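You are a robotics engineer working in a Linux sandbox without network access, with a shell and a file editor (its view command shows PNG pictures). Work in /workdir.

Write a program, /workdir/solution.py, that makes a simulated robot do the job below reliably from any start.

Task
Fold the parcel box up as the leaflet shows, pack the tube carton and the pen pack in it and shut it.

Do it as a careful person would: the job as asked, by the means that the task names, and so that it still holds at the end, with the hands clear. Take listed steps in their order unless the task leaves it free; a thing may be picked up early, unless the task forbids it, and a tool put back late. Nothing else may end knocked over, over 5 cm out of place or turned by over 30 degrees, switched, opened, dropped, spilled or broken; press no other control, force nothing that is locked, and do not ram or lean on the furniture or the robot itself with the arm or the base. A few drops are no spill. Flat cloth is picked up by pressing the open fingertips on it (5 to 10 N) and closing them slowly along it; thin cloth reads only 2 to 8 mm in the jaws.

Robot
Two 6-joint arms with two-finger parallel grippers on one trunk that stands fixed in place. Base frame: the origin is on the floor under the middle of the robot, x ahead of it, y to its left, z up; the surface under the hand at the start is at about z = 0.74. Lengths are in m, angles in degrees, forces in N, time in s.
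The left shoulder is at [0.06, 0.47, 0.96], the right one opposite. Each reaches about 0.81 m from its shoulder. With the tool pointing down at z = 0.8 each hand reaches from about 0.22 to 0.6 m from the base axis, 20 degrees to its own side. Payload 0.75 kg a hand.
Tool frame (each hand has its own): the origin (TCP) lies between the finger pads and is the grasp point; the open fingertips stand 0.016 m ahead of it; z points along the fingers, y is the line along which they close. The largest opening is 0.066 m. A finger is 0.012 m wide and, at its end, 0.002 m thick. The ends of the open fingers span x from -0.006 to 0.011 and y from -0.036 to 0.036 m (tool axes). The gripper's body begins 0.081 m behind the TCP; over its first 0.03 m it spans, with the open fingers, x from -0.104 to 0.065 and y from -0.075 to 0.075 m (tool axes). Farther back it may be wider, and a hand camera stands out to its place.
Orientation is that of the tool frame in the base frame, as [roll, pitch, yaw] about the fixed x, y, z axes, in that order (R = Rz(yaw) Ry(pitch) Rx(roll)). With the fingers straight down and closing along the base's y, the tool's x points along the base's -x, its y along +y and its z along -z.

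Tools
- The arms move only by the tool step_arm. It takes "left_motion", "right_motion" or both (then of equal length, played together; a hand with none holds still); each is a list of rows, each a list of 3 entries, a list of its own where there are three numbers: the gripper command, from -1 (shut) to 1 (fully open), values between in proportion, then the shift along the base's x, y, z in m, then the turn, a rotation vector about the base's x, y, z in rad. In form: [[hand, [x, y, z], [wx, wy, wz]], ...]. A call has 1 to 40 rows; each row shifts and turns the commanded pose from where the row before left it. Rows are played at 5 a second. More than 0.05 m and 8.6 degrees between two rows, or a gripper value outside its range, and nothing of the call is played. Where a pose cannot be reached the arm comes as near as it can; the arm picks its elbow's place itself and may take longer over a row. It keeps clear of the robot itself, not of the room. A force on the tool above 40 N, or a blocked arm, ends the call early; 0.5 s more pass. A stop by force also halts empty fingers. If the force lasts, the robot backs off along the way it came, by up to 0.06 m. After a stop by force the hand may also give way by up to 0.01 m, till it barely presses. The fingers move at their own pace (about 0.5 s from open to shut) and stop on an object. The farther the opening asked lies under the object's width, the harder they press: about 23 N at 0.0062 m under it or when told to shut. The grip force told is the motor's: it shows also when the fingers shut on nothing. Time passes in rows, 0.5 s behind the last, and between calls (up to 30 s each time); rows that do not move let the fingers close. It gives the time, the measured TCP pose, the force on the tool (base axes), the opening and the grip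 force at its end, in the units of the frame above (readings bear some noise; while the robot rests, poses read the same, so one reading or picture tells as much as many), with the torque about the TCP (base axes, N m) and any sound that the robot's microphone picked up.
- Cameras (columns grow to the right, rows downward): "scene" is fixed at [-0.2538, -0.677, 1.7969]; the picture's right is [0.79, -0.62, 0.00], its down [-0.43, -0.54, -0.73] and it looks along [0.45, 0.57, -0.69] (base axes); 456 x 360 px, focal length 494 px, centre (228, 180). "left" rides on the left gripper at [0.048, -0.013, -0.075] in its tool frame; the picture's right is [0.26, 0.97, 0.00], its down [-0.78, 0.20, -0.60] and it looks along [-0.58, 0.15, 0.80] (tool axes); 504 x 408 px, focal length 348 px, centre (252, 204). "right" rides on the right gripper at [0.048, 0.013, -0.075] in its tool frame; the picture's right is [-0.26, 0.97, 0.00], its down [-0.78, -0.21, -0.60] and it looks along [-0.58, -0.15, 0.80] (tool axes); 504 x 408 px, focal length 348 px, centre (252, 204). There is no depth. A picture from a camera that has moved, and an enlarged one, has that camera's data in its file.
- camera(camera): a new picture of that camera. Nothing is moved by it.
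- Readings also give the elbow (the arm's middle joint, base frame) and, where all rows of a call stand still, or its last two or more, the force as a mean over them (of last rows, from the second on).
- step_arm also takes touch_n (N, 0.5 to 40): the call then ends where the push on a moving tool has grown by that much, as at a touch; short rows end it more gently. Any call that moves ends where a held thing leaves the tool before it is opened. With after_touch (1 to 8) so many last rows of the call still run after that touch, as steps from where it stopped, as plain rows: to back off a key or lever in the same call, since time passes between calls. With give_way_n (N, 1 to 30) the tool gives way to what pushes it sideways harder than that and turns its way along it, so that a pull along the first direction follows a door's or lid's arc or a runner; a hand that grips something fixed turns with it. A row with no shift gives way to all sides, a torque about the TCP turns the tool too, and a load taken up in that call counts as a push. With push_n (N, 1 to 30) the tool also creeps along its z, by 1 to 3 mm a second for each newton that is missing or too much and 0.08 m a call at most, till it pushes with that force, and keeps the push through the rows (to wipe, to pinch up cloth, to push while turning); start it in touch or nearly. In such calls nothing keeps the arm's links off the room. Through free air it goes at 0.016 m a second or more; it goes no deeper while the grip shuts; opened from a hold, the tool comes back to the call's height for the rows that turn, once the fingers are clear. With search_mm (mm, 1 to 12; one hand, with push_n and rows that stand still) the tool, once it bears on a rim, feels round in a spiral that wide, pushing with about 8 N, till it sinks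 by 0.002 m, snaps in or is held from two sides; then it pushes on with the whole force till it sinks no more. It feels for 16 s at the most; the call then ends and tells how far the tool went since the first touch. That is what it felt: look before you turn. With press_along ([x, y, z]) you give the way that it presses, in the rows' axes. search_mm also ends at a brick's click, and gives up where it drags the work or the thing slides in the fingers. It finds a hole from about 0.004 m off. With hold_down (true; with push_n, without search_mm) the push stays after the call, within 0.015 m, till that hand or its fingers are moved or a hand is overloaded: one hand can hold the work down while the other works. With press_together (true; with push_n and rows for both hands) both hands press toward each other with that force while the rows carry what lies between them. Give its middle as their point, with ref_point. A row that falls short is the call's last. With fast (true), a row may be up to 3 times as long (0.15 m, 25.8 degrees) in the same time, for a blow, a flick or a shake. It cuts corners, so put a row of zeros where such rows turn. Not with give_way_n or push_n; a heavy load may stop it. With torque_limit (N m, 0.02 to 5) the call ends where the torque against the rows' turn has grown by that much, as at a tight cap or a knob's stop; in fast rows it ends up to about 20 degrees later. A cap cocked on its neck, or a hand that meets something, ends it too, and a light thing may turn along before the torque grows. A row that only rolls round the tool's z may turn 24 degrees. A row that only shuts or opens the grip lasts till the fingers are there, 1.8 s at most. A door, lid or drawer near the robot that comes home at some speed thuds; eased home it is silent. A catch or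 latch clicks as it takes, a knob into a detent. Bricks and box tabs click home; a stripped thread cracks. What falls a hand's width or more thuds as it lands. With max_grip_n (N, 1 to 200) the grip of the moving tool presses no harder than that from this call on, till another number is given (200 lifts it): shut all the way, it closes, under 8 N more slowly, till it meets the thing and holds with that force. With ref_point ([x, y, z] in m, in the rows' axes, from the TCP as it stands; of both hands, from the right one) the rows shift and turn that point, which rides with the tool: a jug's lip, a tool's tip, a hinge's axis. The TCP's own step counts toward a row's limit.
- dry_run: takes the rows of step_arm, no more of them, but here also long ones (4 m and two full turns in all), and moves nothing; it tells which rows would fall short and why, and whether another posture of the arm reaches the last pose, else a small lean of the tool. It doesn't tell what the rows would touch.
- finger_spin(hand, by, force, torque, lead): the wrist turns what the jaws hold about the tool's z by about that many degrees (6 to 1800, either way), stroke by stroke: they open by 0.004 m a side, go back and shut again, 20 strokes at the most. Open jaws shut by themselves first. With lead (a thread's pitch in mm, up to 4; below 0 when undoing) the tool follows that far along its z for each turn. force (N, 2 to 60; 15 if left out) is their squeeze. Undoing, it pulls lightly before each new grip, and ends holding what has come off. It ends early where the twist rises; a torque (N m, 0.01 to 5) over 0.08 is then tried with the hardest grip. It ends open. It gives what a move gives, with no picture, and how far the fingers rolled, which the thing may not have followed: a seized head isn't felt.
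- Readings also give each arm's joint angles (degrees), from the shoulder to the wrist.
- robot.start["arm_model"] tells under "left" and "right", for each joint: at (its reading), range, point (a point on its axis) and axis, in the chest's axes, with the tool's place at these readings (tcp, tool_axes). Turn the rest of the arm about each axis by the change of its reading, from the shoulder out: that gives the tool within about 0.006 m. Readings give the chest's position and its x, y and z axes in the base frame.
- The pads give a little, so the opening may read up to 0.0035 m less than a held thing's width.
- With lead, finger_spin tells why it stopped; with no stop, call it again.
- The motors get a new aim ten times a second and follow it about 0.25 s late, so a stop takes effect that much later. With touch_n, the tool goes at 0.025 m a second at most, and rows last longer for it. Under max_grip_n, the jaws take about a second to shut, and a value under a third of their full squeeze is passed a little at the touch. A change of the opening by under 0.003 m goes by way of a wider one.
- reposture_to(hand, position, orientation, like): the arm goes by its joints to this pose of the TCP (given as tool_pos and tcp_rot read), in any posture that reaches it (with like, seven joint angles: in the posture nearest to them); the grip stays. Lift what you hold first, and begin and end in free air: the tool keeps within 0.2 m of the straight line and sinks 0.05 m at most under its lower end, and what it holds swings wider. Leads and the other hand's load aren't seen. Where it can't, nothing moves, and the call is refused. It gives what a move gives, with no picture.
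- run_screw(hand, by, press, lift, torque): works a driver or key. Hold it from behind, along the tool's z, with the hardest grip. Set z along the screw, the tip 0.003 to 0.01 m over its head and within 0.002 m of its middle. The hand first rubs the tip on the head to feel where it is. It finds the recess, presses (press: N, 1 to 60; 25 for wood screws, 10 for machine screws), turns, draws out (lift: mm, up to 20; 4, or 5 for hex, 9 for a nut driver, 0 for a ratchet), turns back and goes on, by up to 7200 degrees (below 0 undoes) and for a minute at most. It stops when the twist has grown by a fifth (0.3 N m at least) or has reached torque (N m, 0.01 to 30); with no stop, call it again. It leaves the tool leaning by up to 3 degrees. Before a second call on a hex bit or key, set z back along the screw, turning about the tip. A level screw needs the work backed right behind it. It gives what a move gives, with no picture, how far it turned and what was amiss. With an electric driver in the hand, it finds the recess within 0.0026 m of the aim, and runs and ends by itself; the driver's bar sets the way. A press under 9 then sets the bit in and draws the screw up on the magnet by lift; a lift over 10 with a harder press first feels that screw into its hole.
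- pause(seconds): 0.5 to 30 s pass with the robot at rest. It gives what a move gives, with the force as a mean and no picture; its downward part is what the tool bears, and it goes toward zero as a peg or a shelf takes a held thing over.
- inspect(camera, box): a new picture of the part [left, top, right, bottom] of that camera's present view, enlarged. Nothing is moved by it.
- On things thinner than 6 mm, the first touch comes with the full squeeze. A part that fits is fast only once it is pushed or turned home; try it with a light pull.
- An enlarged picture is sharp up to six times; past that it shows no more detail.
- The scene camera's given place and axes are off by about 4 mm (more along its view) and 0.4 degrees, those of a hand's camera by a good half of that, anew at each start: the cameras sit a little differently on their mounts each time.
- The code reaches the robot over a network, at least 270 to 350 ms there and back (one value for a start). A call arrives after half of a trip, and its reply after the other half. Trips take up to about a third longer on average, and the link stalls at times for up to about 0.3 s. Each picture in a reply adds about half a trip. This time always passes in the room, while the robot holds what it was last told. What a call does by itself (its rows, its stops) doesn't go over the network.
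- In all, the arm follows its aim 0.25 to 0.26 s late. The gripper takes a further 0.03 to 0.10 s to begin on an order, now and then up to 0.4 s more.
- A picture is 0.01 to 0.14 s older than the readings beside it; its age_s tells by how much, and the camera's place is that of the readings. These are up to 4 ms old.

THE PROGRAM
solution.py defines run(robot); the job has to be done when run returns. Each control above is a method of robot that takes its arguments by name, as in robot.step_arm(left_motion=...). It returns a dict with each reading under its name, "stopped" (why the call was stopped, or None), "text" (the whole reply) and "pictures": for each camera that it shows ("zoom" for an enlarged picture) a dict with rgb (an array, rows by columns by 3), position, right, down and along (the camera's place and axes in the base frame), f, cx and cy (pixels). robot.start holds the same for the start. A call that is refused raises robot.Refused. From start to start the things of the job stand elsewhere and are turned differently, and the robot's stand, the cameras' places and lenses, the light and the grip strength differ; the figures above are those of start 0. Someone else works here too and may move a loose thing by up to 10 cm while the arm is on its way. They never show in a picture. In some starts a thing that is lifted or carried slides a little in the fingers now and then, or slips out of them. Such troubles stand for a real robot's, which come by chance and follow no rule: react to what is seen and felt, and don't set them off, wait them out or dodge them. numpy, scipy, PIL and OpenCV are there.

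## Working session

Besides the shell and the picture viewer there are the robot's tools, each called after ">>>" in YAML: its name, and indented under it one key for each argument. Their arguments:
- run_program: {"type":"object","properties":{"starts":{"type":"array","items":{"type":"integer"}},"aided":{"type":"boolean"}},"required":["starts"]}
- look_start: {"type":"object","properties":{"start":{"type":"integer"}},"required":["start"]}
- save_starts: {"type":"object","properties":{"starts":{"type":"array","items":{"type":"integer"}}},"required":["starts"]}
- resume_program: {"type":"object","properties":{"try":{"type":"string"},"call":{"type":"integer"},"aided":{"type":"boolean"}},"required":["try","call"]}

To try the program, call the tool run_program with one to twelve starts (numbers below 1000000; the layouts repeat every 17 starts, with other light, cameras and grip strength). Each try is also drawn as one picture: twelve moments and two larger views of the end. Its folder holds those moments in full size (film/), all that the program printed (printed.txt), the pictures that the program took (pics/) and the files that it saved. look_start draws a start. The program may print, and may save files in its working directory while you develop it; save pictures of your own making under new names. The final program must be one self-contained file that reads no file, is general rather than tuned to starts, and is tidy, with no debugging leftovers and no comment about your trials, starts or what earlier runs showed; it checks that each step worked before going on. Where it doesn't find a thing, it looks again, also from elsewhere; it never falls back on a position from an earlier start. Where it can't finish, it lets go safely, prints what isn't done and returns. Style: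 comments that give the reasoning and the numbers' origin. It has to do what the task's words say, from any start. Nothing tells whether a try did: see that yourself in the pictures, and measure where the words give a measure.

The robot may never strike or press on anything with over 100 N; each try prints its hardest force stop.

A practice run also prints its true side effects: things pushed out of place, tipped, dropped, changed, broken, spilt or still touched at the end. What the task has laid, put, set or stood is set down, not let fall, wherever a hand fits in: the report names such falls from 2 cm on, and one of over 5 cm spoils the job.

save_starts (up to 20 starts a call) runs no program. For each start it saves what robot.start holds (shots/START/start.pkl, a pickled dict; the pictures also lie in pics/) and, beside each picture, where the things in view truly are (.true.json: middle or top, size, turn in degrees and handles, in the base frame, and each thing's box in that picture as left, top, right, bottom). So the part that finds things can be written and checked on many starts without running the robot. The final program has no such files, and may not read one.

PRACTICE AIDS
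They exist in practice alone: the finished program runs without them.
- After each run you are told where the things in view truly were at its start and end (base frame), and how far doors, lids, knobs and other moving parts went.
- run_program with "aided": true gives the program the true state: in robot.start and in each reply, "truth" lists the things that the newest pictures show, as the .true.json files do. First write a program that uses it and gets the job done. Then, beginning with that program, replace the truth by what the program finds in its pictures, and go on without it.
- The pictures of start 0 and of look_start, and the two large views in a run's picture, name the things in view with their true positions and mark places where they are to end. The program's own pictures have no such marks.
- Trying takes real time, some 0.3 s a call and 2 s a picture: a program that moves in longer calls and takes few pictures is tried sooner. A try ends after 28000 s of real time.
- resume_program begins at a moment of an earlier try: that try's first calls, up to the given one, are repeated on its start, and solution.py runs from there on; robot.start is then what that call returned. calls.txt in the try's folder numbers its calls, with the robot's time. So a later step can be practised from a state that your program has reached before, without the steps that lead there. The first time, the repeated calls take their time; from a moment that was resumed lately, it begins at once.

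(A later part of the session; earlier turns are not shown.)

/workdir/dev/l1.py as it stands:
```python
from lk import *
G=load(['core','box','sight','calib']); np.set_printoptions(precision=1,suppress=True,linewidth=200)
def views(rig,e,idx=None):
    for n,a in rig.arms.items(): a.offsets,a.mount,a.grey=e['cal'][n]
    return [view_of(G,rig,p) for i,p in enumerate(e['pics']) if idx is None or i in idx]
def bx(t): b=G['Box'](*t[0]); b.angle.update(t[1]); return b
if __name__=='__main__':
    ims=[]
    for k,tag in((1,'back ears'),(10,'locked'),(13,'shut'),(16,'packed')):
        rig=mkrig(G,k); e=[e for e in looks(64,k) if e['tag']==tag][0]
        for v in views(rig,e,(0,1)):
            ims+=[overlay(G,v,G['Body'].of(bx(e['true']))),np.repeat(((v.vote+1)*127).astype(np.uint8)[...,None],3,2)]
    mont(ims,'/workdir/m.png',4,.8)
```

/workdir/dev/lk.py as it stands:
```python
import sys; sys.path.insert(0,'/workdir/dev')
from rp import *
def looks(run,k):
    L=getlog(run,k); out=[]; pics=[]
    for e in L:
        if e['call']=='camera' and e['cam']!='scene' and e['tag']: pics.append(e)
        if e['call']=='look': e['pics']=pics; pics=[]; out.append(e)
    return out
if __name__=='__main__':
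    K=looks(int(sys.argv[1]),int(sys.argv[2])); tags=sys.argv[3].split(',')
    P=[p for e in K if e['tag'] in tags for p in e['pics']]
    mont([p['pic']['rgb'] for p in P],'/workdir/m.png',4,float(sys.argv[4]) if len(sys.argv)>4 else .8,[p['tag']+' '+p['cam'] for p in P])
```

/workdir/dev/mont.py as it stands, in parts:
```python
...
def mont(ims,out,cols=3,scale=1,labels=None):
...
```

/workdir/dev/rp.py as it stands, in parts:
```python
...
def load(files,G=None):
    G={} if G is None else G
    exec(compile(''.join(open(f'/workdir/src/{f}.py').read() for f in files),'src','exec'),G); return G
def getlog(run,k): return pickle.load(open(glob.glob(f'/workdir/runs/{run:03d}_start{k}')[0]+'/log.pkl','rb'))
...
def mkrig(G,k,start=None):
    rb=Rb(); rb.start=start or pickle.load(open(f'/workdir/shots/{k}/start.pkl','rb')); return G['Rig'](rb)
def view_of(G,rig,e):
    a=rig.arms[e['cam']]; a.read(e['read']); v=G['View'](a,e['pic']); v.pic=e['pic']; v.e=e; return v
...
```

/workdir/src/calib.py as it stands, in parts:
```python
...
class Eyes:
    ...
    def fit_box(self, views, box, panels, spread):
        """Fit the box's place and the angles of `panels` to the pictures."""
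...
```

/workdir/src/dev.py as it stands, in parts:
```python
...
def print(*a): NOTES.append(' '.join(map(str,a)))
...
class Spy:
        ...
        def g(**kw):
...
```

View /workdir/m.png

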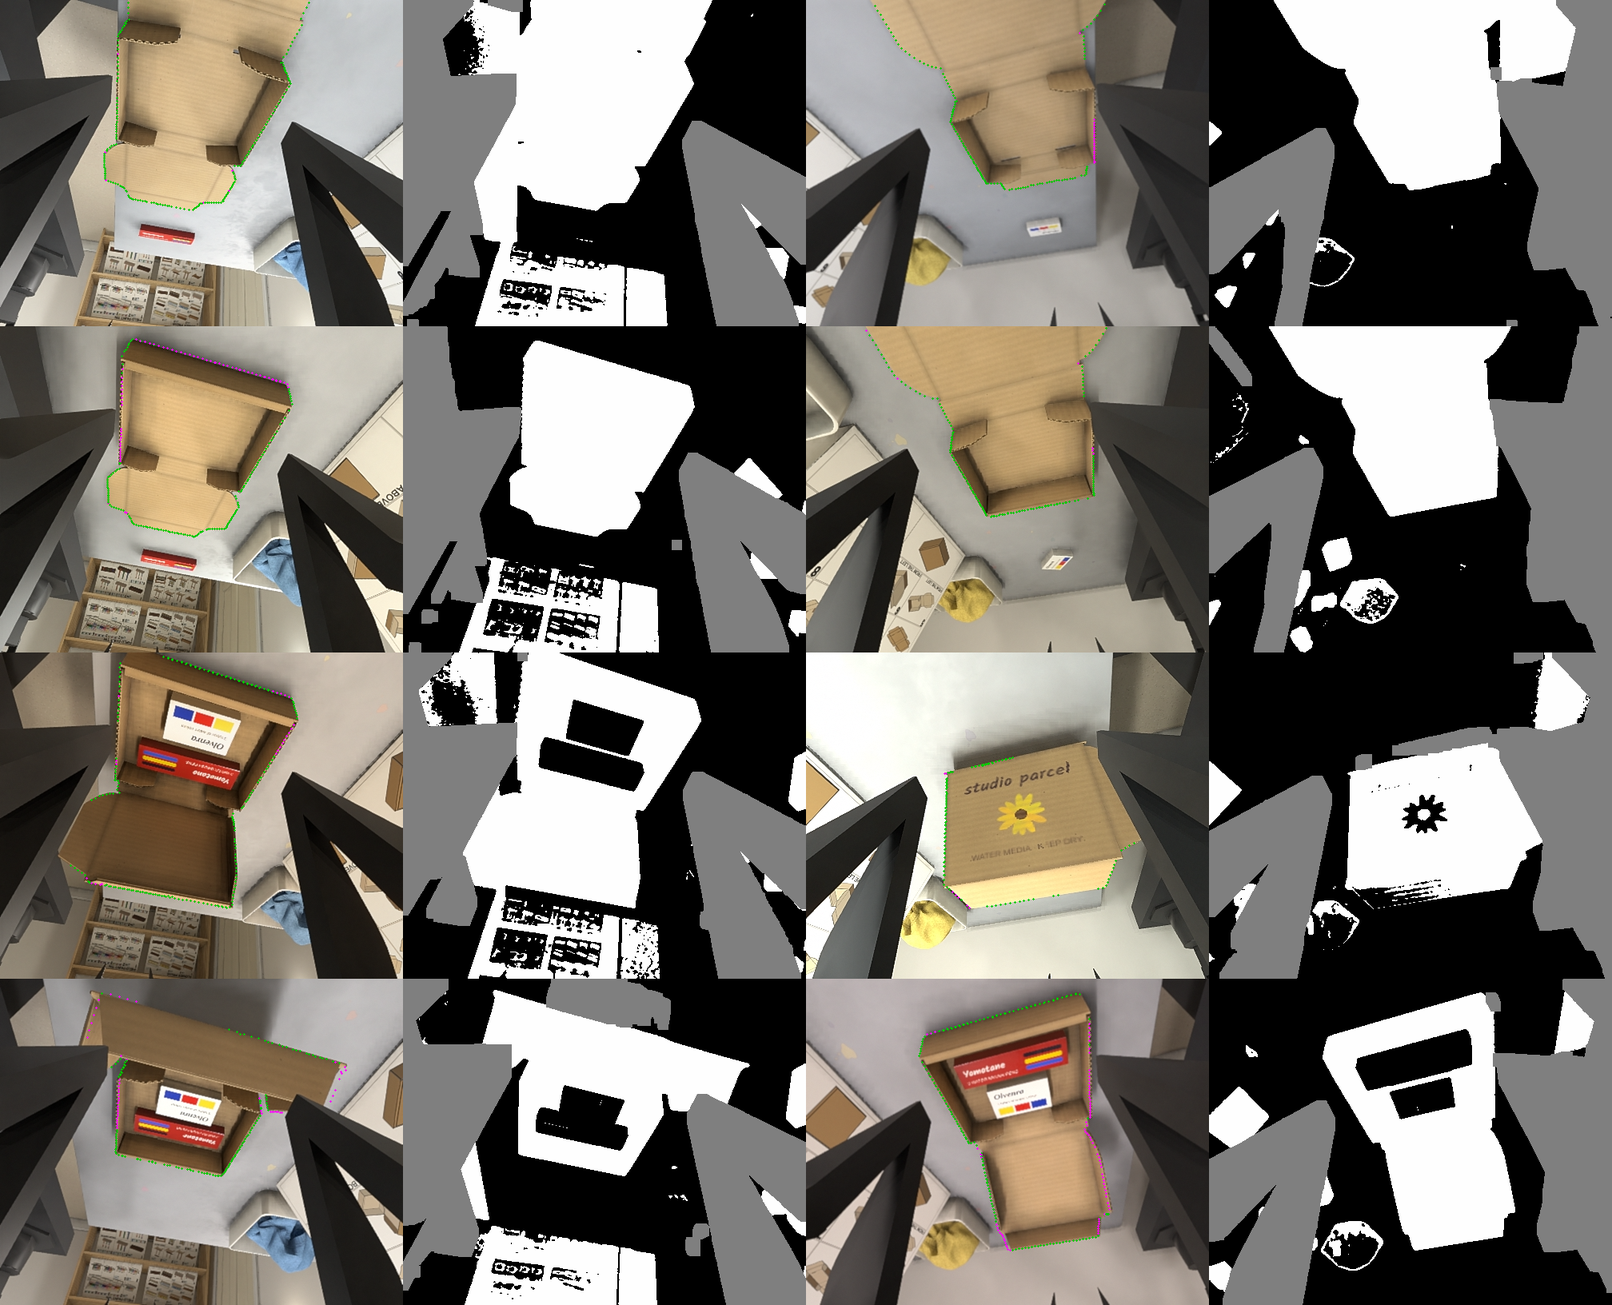

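```bash
cd /workdir/dev && cat > l2.py <<'E'
from l1 import *
P={'near side':['near side','near front ear','near back ear'],'far side':['far side','far front ear'],'front ears':['near front ear','far front ear'],'back ears':['near back ear','far back ear'],'hook':['top'],'locked':['front'],'back bent':['back'],'near wing':['near wing'],'far wing':['far wing'],'flap':['flap'],'back up':['back','lid'],'shut':['back','lid']}
for k in eval(sys.argv[1]):
    rig=mkrig(G,k); print('start',k)
    for e in looks(64,k):
        if e['tag'] in('propped','flat','dragged'): continue
        t=bx(e['true']); g=bx(e['guess']); ps=P.get(e['tag'],[]); out=[]
        if e['tag'] in('near side','far side'): g.angle[e['tag']]=86; g.angle[ps[1]]=-5
        for idx in (0,1),None:
            t0=time.time(); f=G['Eyes'].fit_box(None,views(rig,e,idx),g,ps,(.006,.006,.035))
            out.append(f"{(f.box.place-t.place)*[1e3,1e3,57.3]} {[round(f.box.angle[p]) for p in ps]} ±{f.doubt[3:]} {f.matched} {f.share:.2f} {time.time()-t0:.1f}s")
        print(f"{e['tag']:11s}",[round(t.angle[p]) for p in ps],' | '.join(out))
E
python3 l2.py "[1,16]" > /tmp/a & python3 l2.py "[10,13]" > /tmp/b; wait; cat /tmp/a /tmp/b
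```

```text
start 1
near side   [89, -5, -19] [-0.4 -0.1  0.2] [86, -4, 2] ±[0.8 1.9 2.5] 356 0.93 0.2s | [-0.8  0.1  0.2] [86, -5, 2] ±[0.7 0.8 2. ] 589 0.94 0.4s
far side    [82, -5] [-0.8 -0.4  0.3] [80, -7] ±[0.8 1. ] 363 0.92 0.2s | [-0.6 -0.2  0.3] [82, -7] ±[0.6 0.8] 568 0.93 0.3s
front ears  [83, 82] [ 0.2  0.4 -0.2] [85, 84] ±[9.6 9. ] 333 0.85 0.2s | [ 0.1  0.6 -0.2] [85, 82] ±[9.6 5.9] 532 0.87 0.3s
back ears   [82, 81] [ 1.3 -0.1  0.2] [85, 85] ±[10.   9.9] 272 0.80 0.2s | [0.1 0.  0.4] [85, 85] ±[10.   9.8] 495 0.89 0.3s
hook        [53] [ 0.5 -0.3  0.3] [48] ±[1.4] 109 0.66 0.1s | [ 0.5 -0.3  0.3] [48] ±[1.4] 109 0.66 0.1s
locked      [89] [-0.8 -0.1  0.1] [90] ±[1.3] 306 0.78 0.1s | [-3.6 -0.3  0.7] [90] ±[1.2] 452 0.80 0.2s
back bent   [8] [-0.8  1.2 -0.3] [8] ±[0.2] 358 0.94 0.1s | [-1.   0.8 -0.3] [8] ±[0.2] 527 0.94 0.2s
near wing   [18] [-0.7  0.6 -0.6] [57] ±[4.4] 238 0.63 0.1s | [-0.8  0.9 -0.5] [57] ±[4.4] 396 0.68 0.2s
far wing    [102] [-0.7  1.2 -0.3] [98] ±[1.1] 295 0.80 0.1s | [-1.1  0.6 -0.1] [99] ±[0.8] 507 0.90 0.2s
flap        [64] [-0.4  0.8  0.6] [74] ±[4.] 367 0.92 0.1s | [-0.5  0.2  0.6] [62] ±[0.9] 503 0.93 0.2s
slid        [] [-0.5  0.2  0.1] [] ±[] 386 0.91 0.1s | [-0.4 -0.  -0. ] [] ±[] 595 0.96 0.1s
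back up     [38, 8] [-0.9 -0.1  0.5] [41, 5] ±[2.3 2.9] 375 0.85 0.2s | [-1.  -0.1  0.4] [37, 10] ±[0.9 1.2] 629 0.90 0.3s
packed      [] [-0.7 -0.   0.5] [] ±[] 371 0.88 0.1s | [-0.9  0.   0.3] [] ±[] 621 0.91 0.1s
shut        [51, 45] [  0.7 -14.7   0.8] [25, 68] ±[3.5 1.8] 72 0.18 0.2s | [-0.5 -0.   0.5] [24, 83] ±[6.1 6.7] 219 0.51 0.3s
start 16
near side   [88, -5, -17] [-1.  -0.7  0.6] [86, -4, 2] ±[0.6 1.4 1.6] 350 0.97 0.2s | [-0.8 -0.3  0.6] [86, 4, 2] ±[0.6 0.6 1.5] 522 0.94 0.4s
far side    [83, -8] [-1.6 -0.7 -0.3] [80, -10] ±[0.6 1.2] 379 0.98 0.2s | [-0.5 -0.3 -0.1] [82, -9] ±[0.6 0.9] 577 0.96 0.3s
front ears  [83, 83] [-0.3 -1.7  0.4] [85, 84] ±[9.8 7.6] 313 0.84 0.2s | [-0.2 -1.2  0.4] [85, 81] ±[9.7 4. ] 493 0.87 0.3s
back ears   [83, 82] [-0.5 -0.6  0.3] [85, 85] ±[9.9 9.9] 323 0.91 0.2s | [-0.5 -0.4  0.3] [85, 85] ±[10.   9.8] 528 0.93 0.3s
hook        [53] [-0.2 -0.2 -0.4] [51] ±[8.] 120 0.76 0.1s | [-0.2 -0.2 -0.4] [51] ±[8.] 120 0.76 0.1s
locked      [90] [-1.2 -0.1 -0. ] [90] ±[1.] 346 0.82 0.1s | [-1.2 -0.2 -0. ] [90] ±[0.9] 492 0.78 0.2s
back bent   [8] [0.6 0.3 0.2] [8] ±[0.2] 373 0.90 0.1s | [0.6 0.2 0.2] [8] ±[0.2] 544 0.93 0.2s
near wing   [78] [-1.6  0.2 -0.2] [80] ±[1.3] 350 0.80 0.1s | [-0.1  0.1  0. ] [79] ±[1.2] 501 0.80 0.2s
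far wing    [102] [0.3 0.6 0.9] [98] ±[1.1] 377 0.92 0.1s | [0.7 0.4 0.7] [100] ±[0.9] 557 0.91 0.2s
flap        [68] [-0.2 -0.1 -0.1] [75] ±[4.1] 344 0.85 0.1s | [-0.  -0.1 -0.1] [66] ±[0.7] 562 0.91 0.2s
slid        [] [-1.2  0.5  0.4] [] ±[] 398 0.91 0.1s | [-1.2  0.4  0.2] [] ±[] 541 0.93 0.1s
back up     [39, 7] [-0.5  0.5  0.9] [38, 9] ±[1.6 2.1] 393 0.94 0.2s | [-0.3  0.4  0.7] [37, 9] ±[1.  1.3] 529 0.87 0.3s
packed      [] [-0.6  0.2  1. ] [] ±[] 413 0.94 0.1s | [-0.6  0.1  0.9] [] ±[] 563 0.96 0.1s
start 10
near side   [88, -5, -16] [-0.  -1.  -0.1] [86, -5, 3] ±[0.6 1.6 1.8] 341 0.96 0.2s | [-0.2 -1.  -0.1] [86, -4, 3] ±[0.6 1.  1.8] 589 0.97 0.4s
far side    [81, -6] [-0.9 -1.5  0.1] [79, -7] ±[0.7 1.1] 370 0.99 0.2s | [-0.4 -1.3 -0.1] [80, -7] ±[0.6 0.8] 583 0.97 0.3s
front ears  [83, 83] [-0.4 -1.3 -0.4] [85, 84] ±[9.6 9.5] 290 0.79 0.2s | [-0.5 -1.4 -0.3] [85, 82] ±[9.6 7.5] 465 0.79 0.3s
back ears   [82, 82] [-0.4 -0.6 -0.2] [85, 85] ±[10.   9.9] 286 0.80 0.2s | [-0.6 -0.5 -0.1] [85, 84] ±[9.9 9.9] 489 0.82 0.3s
hook        [51] [-0.8 -1.3  0.3] [48] ±[1.3] 119 0.69 0.1s | [-0.8 -1.3  0.3] [48] ±[1.3] 119 0.69 0.1s
locked      [90] [-0.5 -1.7 -0.3] [89] ±[1.1] 316 0.76 0.1s | [-0.5 -1.8 -0.3] [90] ±[0.9] 471 0.76 0.2s
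back bent   [8] [ 0.4 -1.3  0.2] [8] ±[0.2] 370 0.89 0.1s | [ 0.3 -1.4  0.2] [8] ±[0.2] 574 0.92 0.2s
near wing   [77] [-0.2 -1.5  0.1] [80] ±[1.7] 346 0.80 0.1s | [ 0.2 -1.7  0.1] [79] ±[1.2] 494 0.81 0.2s
start 13
near side   [87, -5, -13] [-0.1  0.3 -0.2] [85, -5, 0] ±[0.8 1.6 9.5] 331 0.96 0.2s | [-0.3 -0.1 -0.2] [85, -4, 2] ±[0.9 1.2 2.3] 539 0.97 0.4s
far side    [82, -8] [-0.9 -0.6 -0.3] [80, -10] ±[0.7 1.1] 329 0.98 0.2s | [-0.8 -0.5 -0.3] [81, -10] ±[0.6 0.8] 547 0.98 0.3s
front ears  [83, 83] [ 0.7 -0.1 -0. ] [85, 84] ±[9.5 8.7] 246 0.76 0.2s | [ 0.4 -0.1  0.1] [85, 83] ±[10.   5.9] 416 0.75 0.3s
back ears   [82, 82] [ 0.2  0.2 -0.9] [85, 85] ±[10.   9.9] 260 0.77 0.2s | [-0.1 -0.1 -0.7] [85, 85] ±[10.   9.9] 454 0.82 0.3s
hook        [53] [ 0.8 -0.9 -0.2] [49] ±[1.7] 107 0.64 0.1s | [ 0.8 -0.9 -0.2] [49] ±[1.7] 107 0.64 0.1s
locked      [89] [-3.9 -0.3  0.5] [90] ±[1.4] 304 0.83 0.1s | [-3.8 -0.4  0.5] [90] ±[1.1] 491 0.85 0.2s
back bent   [8] [ 0.9 -0.5 -0.5] [8] ±[0.2] 322 0.91 0.1s | [ 0.8 -0.4 -0.5] [8] ±[0.2] 546 0.95 0.2s
near wing   [11] [ 0.6 -0.6 -1.4] [60] ±[3.9] 254 0.66 0.1s | [ 0.6 -0.7 -1.2] [59] ±[4.] 384 0.68 0.2s
far wing    [102] [ 0.7 -0.4 -1.1] [98] ±[1.1] 364 0.92 0.1s | [ 0.8 -0.4 -1.1] [98] ±[0.9] 515 0.91 0.2s
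flap        [66] [ 1.6 -0.6  0. ] [73] ±[4.2] 309 0.82 0.1s | [ 1.5 -0.7  0. ] [65] ±[0.8] 503 0.90 0.2s
slid        [] [ 1.  -1.4 -0.4] [] ±[] 318 0.82 0.1s | [ 1.  -1.6 -0.4] [] ±[] 505 0.86 0.1s
back up     [38, 8] [ 1.2 -1.5 -0.1] [40, 5] ±[1.1 1.5] 377 0.85 0.2s | [ 0.7 -1.5 -0. ] [38, 8] ±[0.9 1.2] 570 0.92 0.3s
packed      [] [ 0.7 -1.1 -0. ] [] ±[] 333 0.80 0.1s | [ 0.6 -1.2  0.1] [] ±[] 482 0.81 0.1s
shut        [51, 45] [  0.2 -16.1  -0.3] [23, 68] ±[3.  1.5] 78 0.19 0.2s | [ 0.7 -0.8 -0.6] [23, 82] ±[6.1 6.7] 193 0.46 0.3s
```

```bash
cd /workdir/dev && cat > l3.py <<'E'
from l1 import *
for k in (1,4,10,13,15,16):
    L=getlog(64,k); rig=mkrig(G,k); e=looks(64,k)[0]
    for n,a in rig.arms.items(): a.offsets,a.mount,a.grey=e['cal'][n]
    V=[view_of(G,rig,p) for p in L if 'pic' in p][:4]
    xs=np.arange(0.15,0.34,0.005); s=G['lines_across'](V,xs,np.arange(-0.45, 0.45, 0.005))
    print(k,' '.join(f"{x*100:.1f}:{v:.2f}" for x,v in zip(xs,s) if v>.08))
E
python3 l3.py
```

```text
Traceback (most recent call last):
  File "/workdir/dev/l3.py", line 5, in <module>
    V=[view_of(G,rig,p) for p in L if 'pic' in p][:4]
       ~~~~~~~^^^^^^^^^
  File "/workdir/dev/rp.py", line 13, in view_of
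    a=rig.arms[e['cam']]; a.read(e['read']); v=G['View'](a,e['pic']); v.pic=e['pic']; v.e=e; return v
      ~~~~~~~~^^^^^^^^^^
KeyError: 'scene'
```

```bash
cd /workdir/dev && sed -i "s/if 'pic' in p\]\[:4\]/if 'pic' in p and p['cam']!='scene'][:4]/" l3.py && python3 l3.py; cd ..; python3 - <<'E'
import pickle,numpy as np,cv2,sys
sys.path.insert(0,'dev'); from mont import mont
ims=[]
for k in range(17):
    p=pickle.load(open(f'shots/{k}/start.pkl','rb'))['pictures']['scene']
    xs=np.arange(.1,.75,.0025); ys=np.arange(.7,-.7,-.0025)
    P=np.stack(np.meshgrid(xs[::-1],ys,[.74],indexing='ij'),-1)[:,:,0]-p['position']
    z=P@p['along']; u=p['cx']+p['f']*(P@p['right'])/z; v=p['cy']+p['f']*(P@p['down'])/z
    im=cv2.remap(p['rgb'],u.astype('f4'),v.astype('f4'),1)
    for x,c in((.2,(255,0,0)),(.25,(0,255,0)),(.3,(0,0,255)),(.55,(255,255,0))): im[int((xs[-1]-x)/.0025),::6]=c
    ims.append(im)
mont(ims,'m.png',3,1,list(range(17)))
E
```

```text
1 25.0:0.85 25.5:0.96 26.0:0.98 26.5:1.00 27.0:0.08 29.0:0.11 29.5:0.11 30.0:0.11 30.5:0.09 31.0:0.08 33.0:0.08
4 18.0:0.70 18.5:0.61 19.0:0.53 19.5:0.44 20.0:0.35 20.5:0.27 21.0:0.19 21.5:0.12 29.5:0.09 30.0:0.10 30.5:0.11 31.0:0.11 31.5:0.10 32.0:0.09
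10 17.5:1.06 18.0:0.63 18.5:0.55 19.0:0.50 19.5:0.42 20.0:0.32 20.5:0.25 21.0:0.16 21.5:0.08 29.5:0.08 30.0:0.10 30.5:0.10 31.0:0.10 31.5:0.09 32.0:0.09 32.5:0.09 33.0:0.09
13 17.5:1.02 18.0:0.31 25.0:1.10 25.5:1.52 26.0:1.54 26.5:1.53 27.0:0.38
15 18.0:1.61 20.0:0.16 20.5:0.30 21.0:0.46 21.5:0.50 22.0:0.50 27.5:0.09 28.0:0.10 28.5:0.10 29.0:0.10 29.5:0.10 30.0:0.11 30.5:0.12 31.0:0.11 31.5:0.10 32.0:0.10 32.5:0.11 33.0:0.11
16 20.0:0.82 20.5:0.84 21.0:0.85 21.5:0.37 27.0:0.09 27.5:0.09 28.0:0.09 28.5:0.08 29.0:0.09 33.0:0.13
```

View /workdir/m.png

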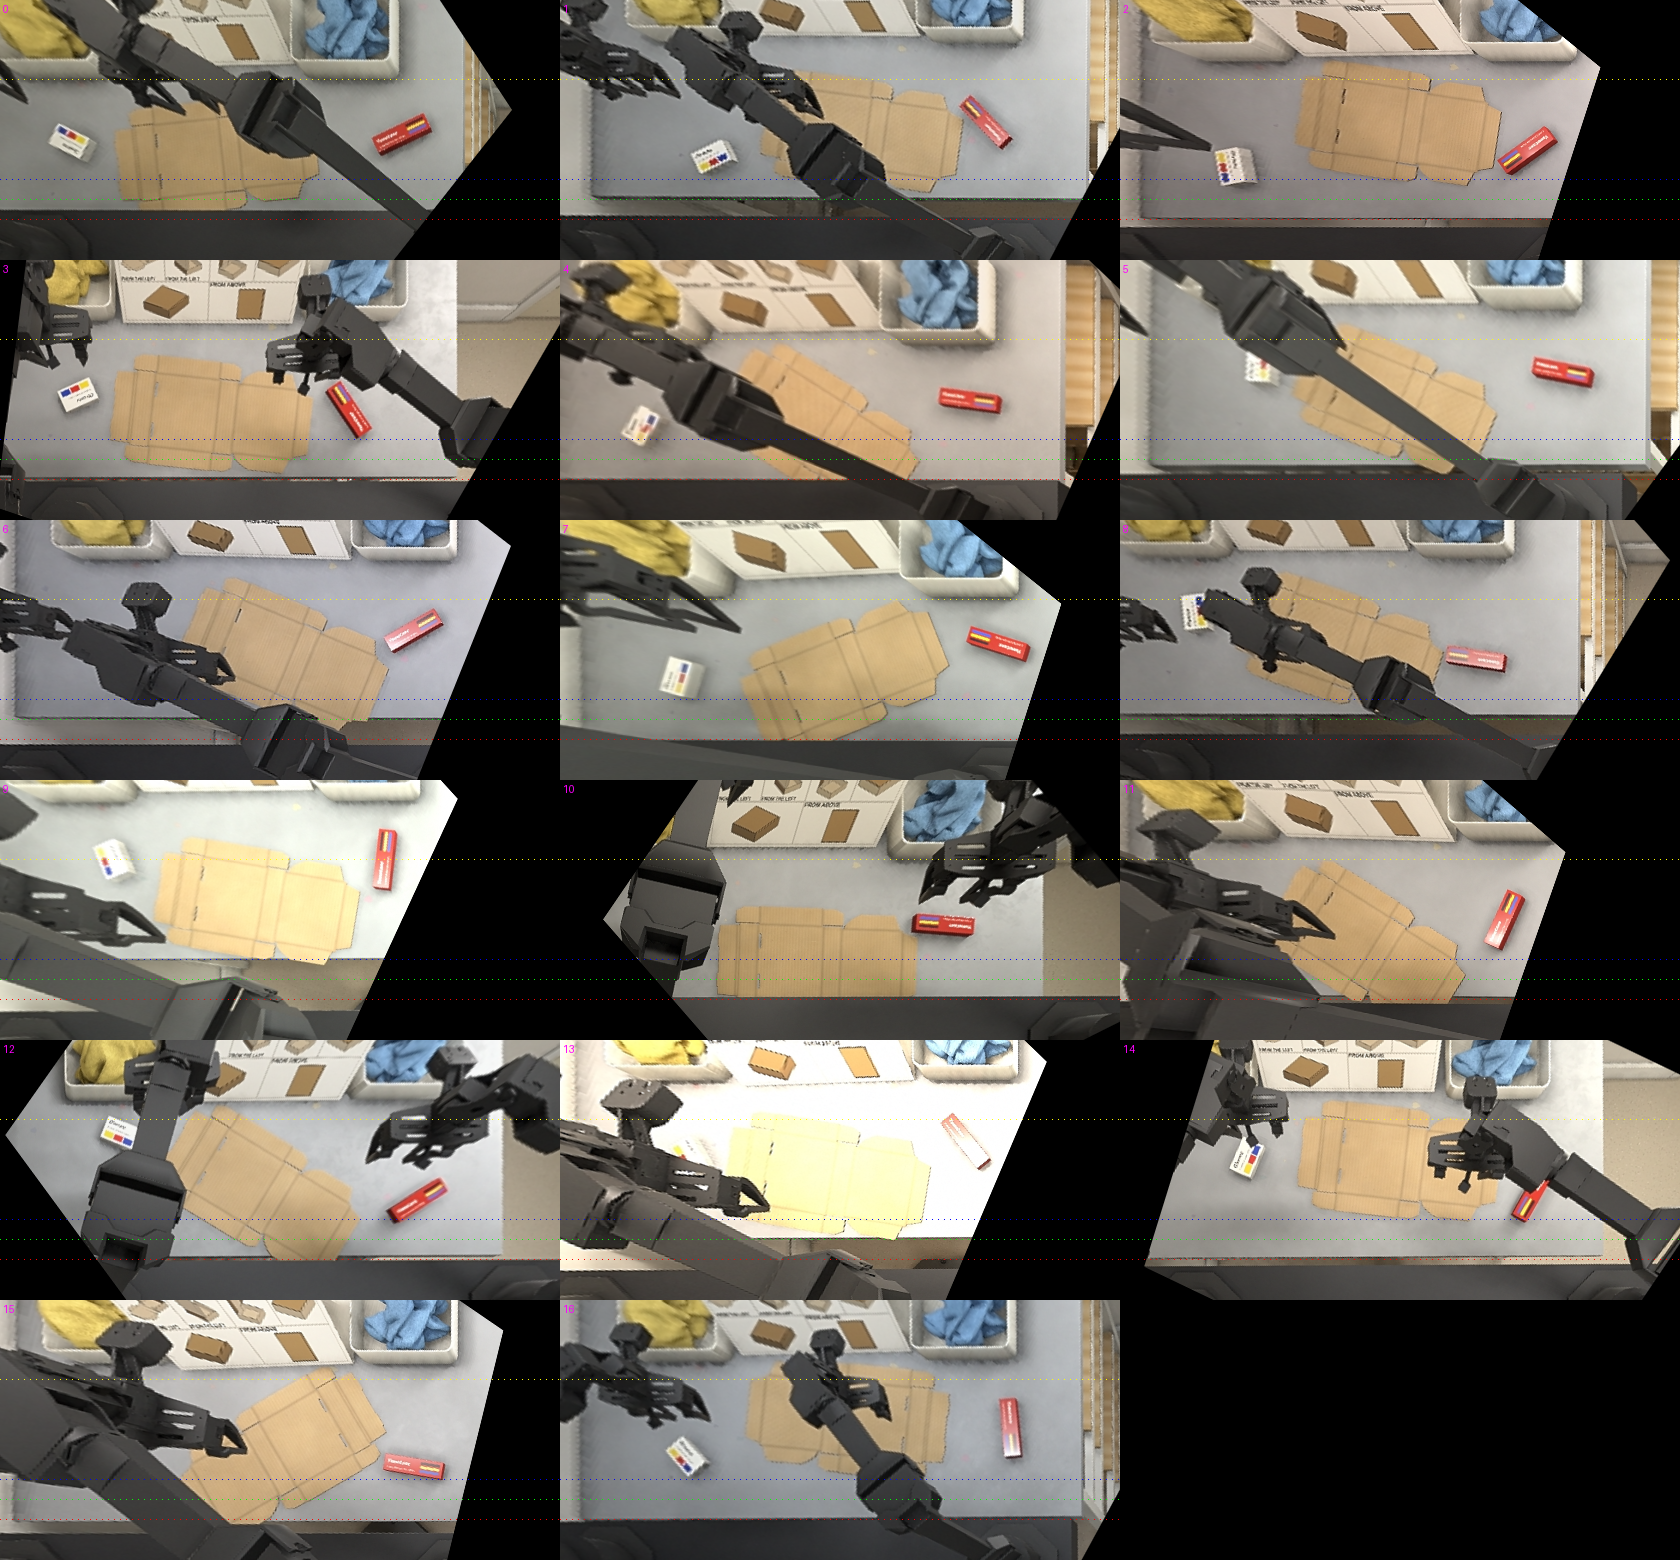

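```bash
cd /workdir; ls; wc -l src/*.py; cat mk2.sh; cat src/core.py
```

```text
__pycache__
cal63.pkl
cal8.pkl
dev
m.png
m_scene.png
mk.sh
mk2.sh
pics
runs
shots
solution.py
src
start0
   109 src/box.py
   157 src/calib.py
   365 src/core.py
    47 src/dev.py
   454 src/fold.py
   466 src/fold_v61.py
   134 src/job.py
   286 src/sight.py
    31 src/x1.py
  2049 total
#!/bin/bash
cd /workdir/src; cat $(for f in "$@"; do echo $f.py; done) > ../solution.py; cd ..; python3 -m py_compile solution.py
import math
import re

import cv2
import numpy as np
from scipy.optimize import least_squares
from scipy.spatial.transform import Rotation

TABLE = 0.74
UP = np.array([0.0, 0.0, 1.0])


class Trouble(Exception):
    """A step did not work; the message says which."""


def turn(vector):
    return Rotation.from_rotvec(vector).as_matrix()


def turn_vector(matrix):
    return Rotation.from_matrix(matrix).as_rotvec()


def unit(vector):
    return np.asarray(vector, float) / np.linalg.norm(vector)


def sin(degrees):
    return math.sin(math.radians(degrees))


def cos(degrees):
    return math.cos(math.radians(degrees))


def tool_axes(along, side):
    """The tool's orientation: fingers along `along`, camera toward `side`."""
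    z = unit(along)
    x = unit(side - z * np.dot(side, z))
    return np.stack([x, np.cross(z, x), z], 1)


# ---------------------------------------------------------------------------
# The arms
# ---------------------------------------------------------------------------

# Link lengths as in robot.start["arm_model"]. The upper arm has a 60 mm dog-leg.
UPPER_ARM, DOG_LEG, FOREARM, WRIST_TO_TCP = 0.30594, math.atan2(0.06, 0.3), 0.300, 0.1997
SHOULDER = {"left": np.array([0.06, 0.47, 0.96]), "right": np.array([0.06, -0.47, 0.96])}
JOINT_RANGE = np.radians([[-173, 173], [-102, 68], [4, 176], [-173, 173], [-103, 124], [-173, 173]])
WRIST_TO_TOOL = np.array([[0, 0, 1.0], [0, 1, 0], [-1, 0, 0]])
TIP = 0.016         # the fingertips stand this far ahead of the TCP
WIDEST = 0.066
STRETCH = 0.585     # shoulder to wrist with the elbow still bent by 30 degrees
# Measured on the arms: how far each joint trails its aim through friction, and
# its stiffness in N m/rad.
DEAD_BAND = np.radians([0.15, 0.7, 0.45, 0.2, 0.35, 0.3])
STIFFNESS = np.array([73.0, 200, 220, 60, 120, 20])


def rot_x(a):
    c, s = math.cos(a), math.sin(a)
    return np.array([[1, 0, 0], [0, c, -s], [0, s, c]])


def rot_y(a):
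    c, s = math.cos(a), math.sin(a)
    return np.array([[c, 0, s], [0, 1, 0], [-s, 0, c]])


def rot_z(a):
    c, s = math.cos(a), math.sin(a)
    return np.array([[c, -s, 0], [s, c, 0], [0, 0, 1]])


def forward(name, q, jacobian=False):
    """TCP position and orientation (and the Jacobian) for six joint angles."""
    waist = rot_z(q[0])
    elbow = SHOULDER[name] + waist @ rot_y(q[1] + DOG_LEG) @ [0, 0, UPPER_ARM]
    fore = waist @ rot_y(q[1] + q[2] - math.pi / 2)
    wrist = elbow + fore[:, 0] * FOREARM
    rolled = fore @ rot_x(q[3])
    R = rolled @ rot_y(q[4]) @ rot_x(q[5]) @ WRIST_TO_TOOL
    p = wrist + R[:, 2] * WRIST_TO_TCP
    if not jacobian:
        return p, R
    axes = np.array([UP, waist[:, 1], waist[:, 1], fore[:, 0], rolled[:, 1], R[:, 2]])
    pivots = np.array([SHOULDER[name], SHOULDER[name], elbow, wrist, wrist, wrist])
    return np.vstack([np.cross(axes, p - pivots).T, axes.T])


def inverse(name, p, R):
    """Joint angles for a TCP pose, elbow up and wrist bent down; None if out of range."""
    d = p - R[:, 2] * WRIST_TO_TCP - SHOULDER[name]
    out, reach = math.hypot(d[0], d[1]), np.linalg.norm(d)
    if not 0.15 < reach < UPPER_ARM + FOREARM - 0.002:
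        return None
    upper = math.atan2(out, d[2]) - math.acos(
        (UPPER_ARM ** 2 + reach ** 2 - FOREARM ** 2) / (2 * UPPER_ARM * reach))
    waist = math.atan2(d[1], d[0])
    pitch = math.atan2(UPPER_ARM * math.cos(upper) - d[2], out - UPPER_ARM * math.sin(upper))
    M = (rot_z(waist) @ rot_y(pitch)).T @ R @ WRIST_TO_TOOL.T
    q = np.array([waist, upper - DOG_LEG, pitch + math.pi / 2 - upper + DOG_LEG,
                  math.atan2(M[1, 0], -M[2, 0]), math.acos(np.clip(M[0, 0], -1, 1)),
                  math.atan2(M[0, 1], M[0, 2])])
    return q if ((JOINT_RANGE[:, 0] < q) & (q < JOINT_RANGE[:, 1])).all() else None


class Way:
    """A waypoint; what is left out stays as it was.

    `point` is where the middle between the fingertips goes or, with `finger`
    (a direction), the inner edge of the fingertip on that side. `push` is the
    force that the hand is to exert there.
    """

    def __init__(self, point=None, R=None, opening=None, push=None, finger=None, rows=None):
        self.point, self.R, self.opening = point, R, opening
        self.push, self.finger, self.rows = push, finger, rows


def tip_offset(R, opening, finger):
    """From the TCP to the fingertip that a Way names, in the base frame."""
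    side = 0 if finger is None else np.sign(R[:, 1] @ finger)
    return R @ [0, side * max(opening, 0) / 2, TIP]


class Arm:
    """One arm: turns wanted true poses and forces into rows for step_arm.

    Three things stand between command and fingertip. The joints read a little
    wrong (`offsets`, found with the hand camera). They sag (`sag`, learned
    whenever the hand rests in free air). And they trail and give like springs
    with friction, which is added to the command beforehand; that is also how
    the hand is made to push with a given force.
    """

    def __init__(self, name, reading):
        self.name = name
        self.offsets, self.mount = np.zeros(6), np.zeros(6)
        self.sag = np.zeros(6)
        self.drag = np.zeros(6)     # the way each joint last moved, -1 to 1
        self.read(reading)
        self.opening = self.width
        self.restart()
        if "pictures" in reading and name in reading["pictures"]:
            picture = reading["pictures"][name]
            self.grey = np.ones(3)
            self.camera_p = (picture["position"] - self.read_p) @ self.read_R
            self.camera_R = self.read_R.T @ camera_axes(picture)

    def read(self, reading):
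        name = self.name
        self.read_p = np.array(reading[name + "_tool_pos"])
        self.read_R = Rotation.from_euler("xyz", reading[name + "_tcp_rot"], degrees=True).as_matrix()
        q = np.radians(reading[name + "_joint angles"])[[0, 1, 3, 4, 5, 6]]
        self.q = q * [-1, 1, 1, -1, 1, -1] if name == "left" else q     # the left arm reads mirrored
        self.force = np.array(reading[name + "_ft_force"])
        self.width = reading[name + "_grip_width"]
        shift, twist = self.misreading(self.q)
        self.p, self.R = self.read_p + shift, twist @ self.read_R

    def correct(self, offsets, mount):
        """Take on a new calibration; the hand is then to stay where it truly is."""
        self.offsets, self.mount = offsets, mount
        shift, twist = self.misreading(self.q)
        p, R = self.read_p + shift, twist @ self.read_R
        self.aim_p, self.aim_R = self.aim_p + p - self.p, R @ self.R.T @ self.aim_R
        self.p, self.R = p, R

    def misreading(self, q):
        p, R = forward(self.name, q)
        true_p, true_R = forward(self.name, q + self.offsets)
        return true_p - p, true_R @ R.T

    def restart(self):
        """Take the present pose as aim and command, as the robot does after a stop."""
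        self.sent_p, self.sent_R = self.read_p.copy(), self.read_R.copy()
        self.aim_p, self.aim_R, self.push = self.p.copy(), self.R.copy(), np.zeros(3)
        self.want_p, self.want_R, self.want_q = self.read_p.copy(), self.read_R.copy(), self.q.copy()
        self.command = (self.opening, self.sent_p, self.sent_R)
        self.sag = np.zeros(6)

    def tip(self, finger=None):
        return self.p + tip_offset(self.R, self.width, finger)

    def aimed_tip(self, finger=None):
        return self.aim_p + tip_offset(self.aim_R, self.opening, finger)

    def row(self, p, R, opening, push):
        q = inverse(self.name, p, R)
        if q is None:
            raise Trouble(f"the {self.name} hand cannot reach {np.round(p, 3)}")
        self.aim_p, self.aim_R, self.opening, self.push = p, R, opening, push
        shift, twist = self.misreading(q)
        self.want_p, self.want_R = p - shift - self.sag[:3], turn(-self.sag[3:]) @ twist.T @ R
        want_q = inverse(self.name, self.want_p, self.want_R)
        if want_q is not None:
            self.drag = np.clip(self.drag + (want_q - self.want_q) / math.radians(0.1), -1, 1)
            self.want_q = want_q
        J = forward(self.name, q, jacobian=True)
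        lead = J @ (DEAD_BAND * self.drag + J[:3].T @ push / STIFFNESS)
        # The gripper makes steps under 3 mm by way of a wider opening, so they are saved up.
        grip = opening if abs(opening - self.command[0]) > 0.0032 or opening == 0 else self.command[0]
        self.command = (grip, self.want_p + lead[:3], turn(lead[3:]) @ self.want_R)
        return self.command

    def send(self, command):
        """The row of step_arm that takes the robot's commanded pose on to `command`."""
        grip, p, R = command
        shift, twist = p - self.sent_p, turn_vector(R @ self.sent_R.T)
        part = 1 / max(1, np.linalg.norm(shift) / 0.049, np.linalg.norm(twist) / math.radians(8.5))
        self.sent_p, self.sent_R = self.sent_p + part * shift, turn(part * twist) @ self.sent_R
        return [float(np.clip(2 * grip / WIDEST - 1, -1, 1)), (part * shift).tolist(), (part * twist).tolist()]

    def rows(self, ways, step):
        """Commands through the waypoints, `step` metres, 6 degrees and 4 N a row at most."""
        rows = []
        for way in ways:
            R0, opening0, push0 = self.aim_R, self.opening, self.push
            point0 = self.aimed_tip(way.finger)
            point = point0 if way.point is None else np.asarray(way.point, float)
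            twist = np.zeros(3) if way.R is None else turn_vector(way.R @ R0.T)
            opening = opening0 if way.opening is None else way.opening
            push = push0 if way.push is None else np.asarray(way.push, float)
            count = way.rows or math.ceil(max(1, np.linalg.norm(point - point0) / step,
                                              np.linalg.norm(twist) / math.radians(6),
                                              np.linalg.norm(push - push0) / 4))
            for part in np.arange(1, count + 1) / count:
                R, now = turn(twist * part) @ R0, opening0 + (opening - opening0) * part
                p = point0 + (point - point0) * part - tip_offset(R, now, way.finger)
                rows.append(self.row(p, R, now, push0 + (push - push0) * part))
        return rows

    def reachable(self, point, R):
        """`point` for the fingertips, drawn level toward the shoulder if the arm would be at full stretch."""
        wrist = point - R[:, 2] * (TIP + WRIST_TO_TCP) - SHOULDER[self.name]
        excess = max(1 - math.sqrt(STRETCH ** 2 - wrist[2] ** 2) / np.linalg.norm(wrist[:2]), 0)
        return point - excess * np.r_[wrist[:2], 0]

    def swing(self, way):
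        """Waypoints to `way` along a straight line in joint space, which keeps the wrist in range."""
        opening = self.opening if way.opening is None else way.opening
        goal = way.point - tip_offset(way.R, opening, way.finger)
        q0, q1 = inverse(self.name, self.aim_p, self.aim_R), inverse(self.name, goal, way.R)
        if q0 is None or q1 is None:
            raise Trouble(f"the {self.name} hand cannot reach {np.round(goal, 3)}")
        count = math.ceil(max(1, np.abs(q1 - q0).max() / 0.1))
        ways = []
        for part in np.arange(1, count + 1) / count:
            p, R = forward(self.name, q0 + (q1 - q0) * part)
            p[2] = max(p[2], min(self.aim_p[2], goal[2]))
            ways.append(Way(p + R[:, 2] * TIP, R, opening))
        return ways

    def learn_sag(self):
        # Only most of the error is taken up: joints that reverse overshoot a little.
        sag = np.r_[self.read_p - self.want_p, turn_vector(self.read_R @ self.want_R.T)]
        self.sag += 0.75 * (sag - self.sag)


class Rig:
    """Both arms."""

    def __init__(self, robot):
        self.robot = robot
        self.arms = {name: Arm(name, robot.start) for name in SHOULDER}
        self.reply = robot.start

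    def move(self, plans, step=0.03):
        """Play {arm: waypoints} together. Raises Trouble if the robot stops the call."""
        saved = {arm: dict(vars(arm)) for arm in plans}
        try:
            rows = {arm: arm.rows([ways] if isinstance(ways, Way) else ways, step)
                    for arm, ways in plans.items()}
        except Trouble:
            for arm in plans:
                vars(arm).update(saved[arm])
            raise
        count, done = max(map(len, rows.values())), 0
        while done < count:
            part = range(done, min(done + 40, count))
            self.reply = self.robot.step_arm(**{
                arm.name + "_motion": [arm.send(own[min(i, len(own) - 1)]) for i in part]
                for arm, own in rows.items()})
            done = part.stop
            for arm in self.arms.values():
                arm.read(self.reply)
            short = [line for line in self.reply["text"].splitlines() if "out of reach" in line]
            why = self.reply["stopped"] or (short[0] if short else "")
            if "held thing left" in why:
                # Card that slides out from between two pushing fingers counts as
                # lost. Both hands then rest where they are: go on from there.
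                row = re.search(r"row (\d+)", why)
                done = part.start + int(row[1]) if row else done
                count = max(count, done + 2)
                for arm in self.arms.values():
                    arm.sent_p, arm.sent_R = arm.read_p, arm.read_R
                    rows.setdefault(arm, [arm.command])
            elif why:
                for arm in self.arms.values():
                    arm.restart()
                raise Trouble(why)

    def settle(self, *arms, within=0.0012):
        """In free air: learn the sag and close in on the aim."""
        for _ in range(3):
            for arm in arms:
                if np.linalg.norm(arm.force) > 12:
                    raise Trouble(f"the {arm.name} hand met something on its way")
                arm.learn_sag()
            off = [arm for arm in arms
                   if np.linalg.norm(arm.tip() - arm.aimed_tip()) > within
                   or np.linalg.norm(turn_vector(arm.R @ arm.aim_R.T)) > 0.025]
            if not off:
                return
            self.move({arm: Way(rows=2) for arm in off})
            arms = off

    def insist(self, directions, most, within=0.001):
        """Push each of {arm: direction} harder, up to `most` newtons, till it is at its aim that way."""
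        for _ in range(6):
            plans = {}
            for arm, direction in directions.items():
                short = (arm.aimed_tip() - arm.tip()) @ direction
                give = np.sum((direction @ forward(arm.name, arm.q, jacobian=True)[:3]) ** 2 / STIFFNESS)
                now = arm.push @ direction
                more = np.clip(now + 0.9 * short / give, 0, most) - now
                if abs(short) > within and abs(more) > 0.1:
                    plans[arm] = Way(push=arm.push + more * direction, rows=2)
            if not plans:
                return
            self.move(plans)

    def travel(self, plans, height, within=0.0012):
        """Take {arm: waypoint} up to `height` above the table, across and down to the waypoint."""
        moves = {}
        for arm, way in plans.items():
            saved = dict(vars(arm))
            start = arm.aimed_tip()
            ways = [Way(push=np.zeros(3))] if arm.push.any() else []
            if start[2] < TABLE + height:
                ways.append(Way(arm.reachable(np.r_[start[:2], TABLE + height], arm.aim_R)))
            try:
                arm.rows(ways, 0.03)
                above = arm.reachable(np.r_[way.point[:2], max(way.point[2], TABLE + height)], way.R)
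                ways += arm.swing(Way(above, way.R, way.opening, finger=way.finger))
            finally:
                vars(arm).update(saved)
            moves[arm] = ways + [Way(way.point, finger=way.finger)]
        self.move(moves)
        self.settle(*plans, within=within)

    def pause(self, seconds):
        self.reply = self.robot.pause(seconds=seconds)
        for arm in self.arms.values():
            arm.read(self.reply)

    def picture(self, camera, box=None):
        reply = (self.robot.camera(camera=camera) if box is None
                 else self.robot.inspect(camera=camera, box=[int(round(x)) for x in box]))
        return next(iter(reply["pictures"].values()))
```

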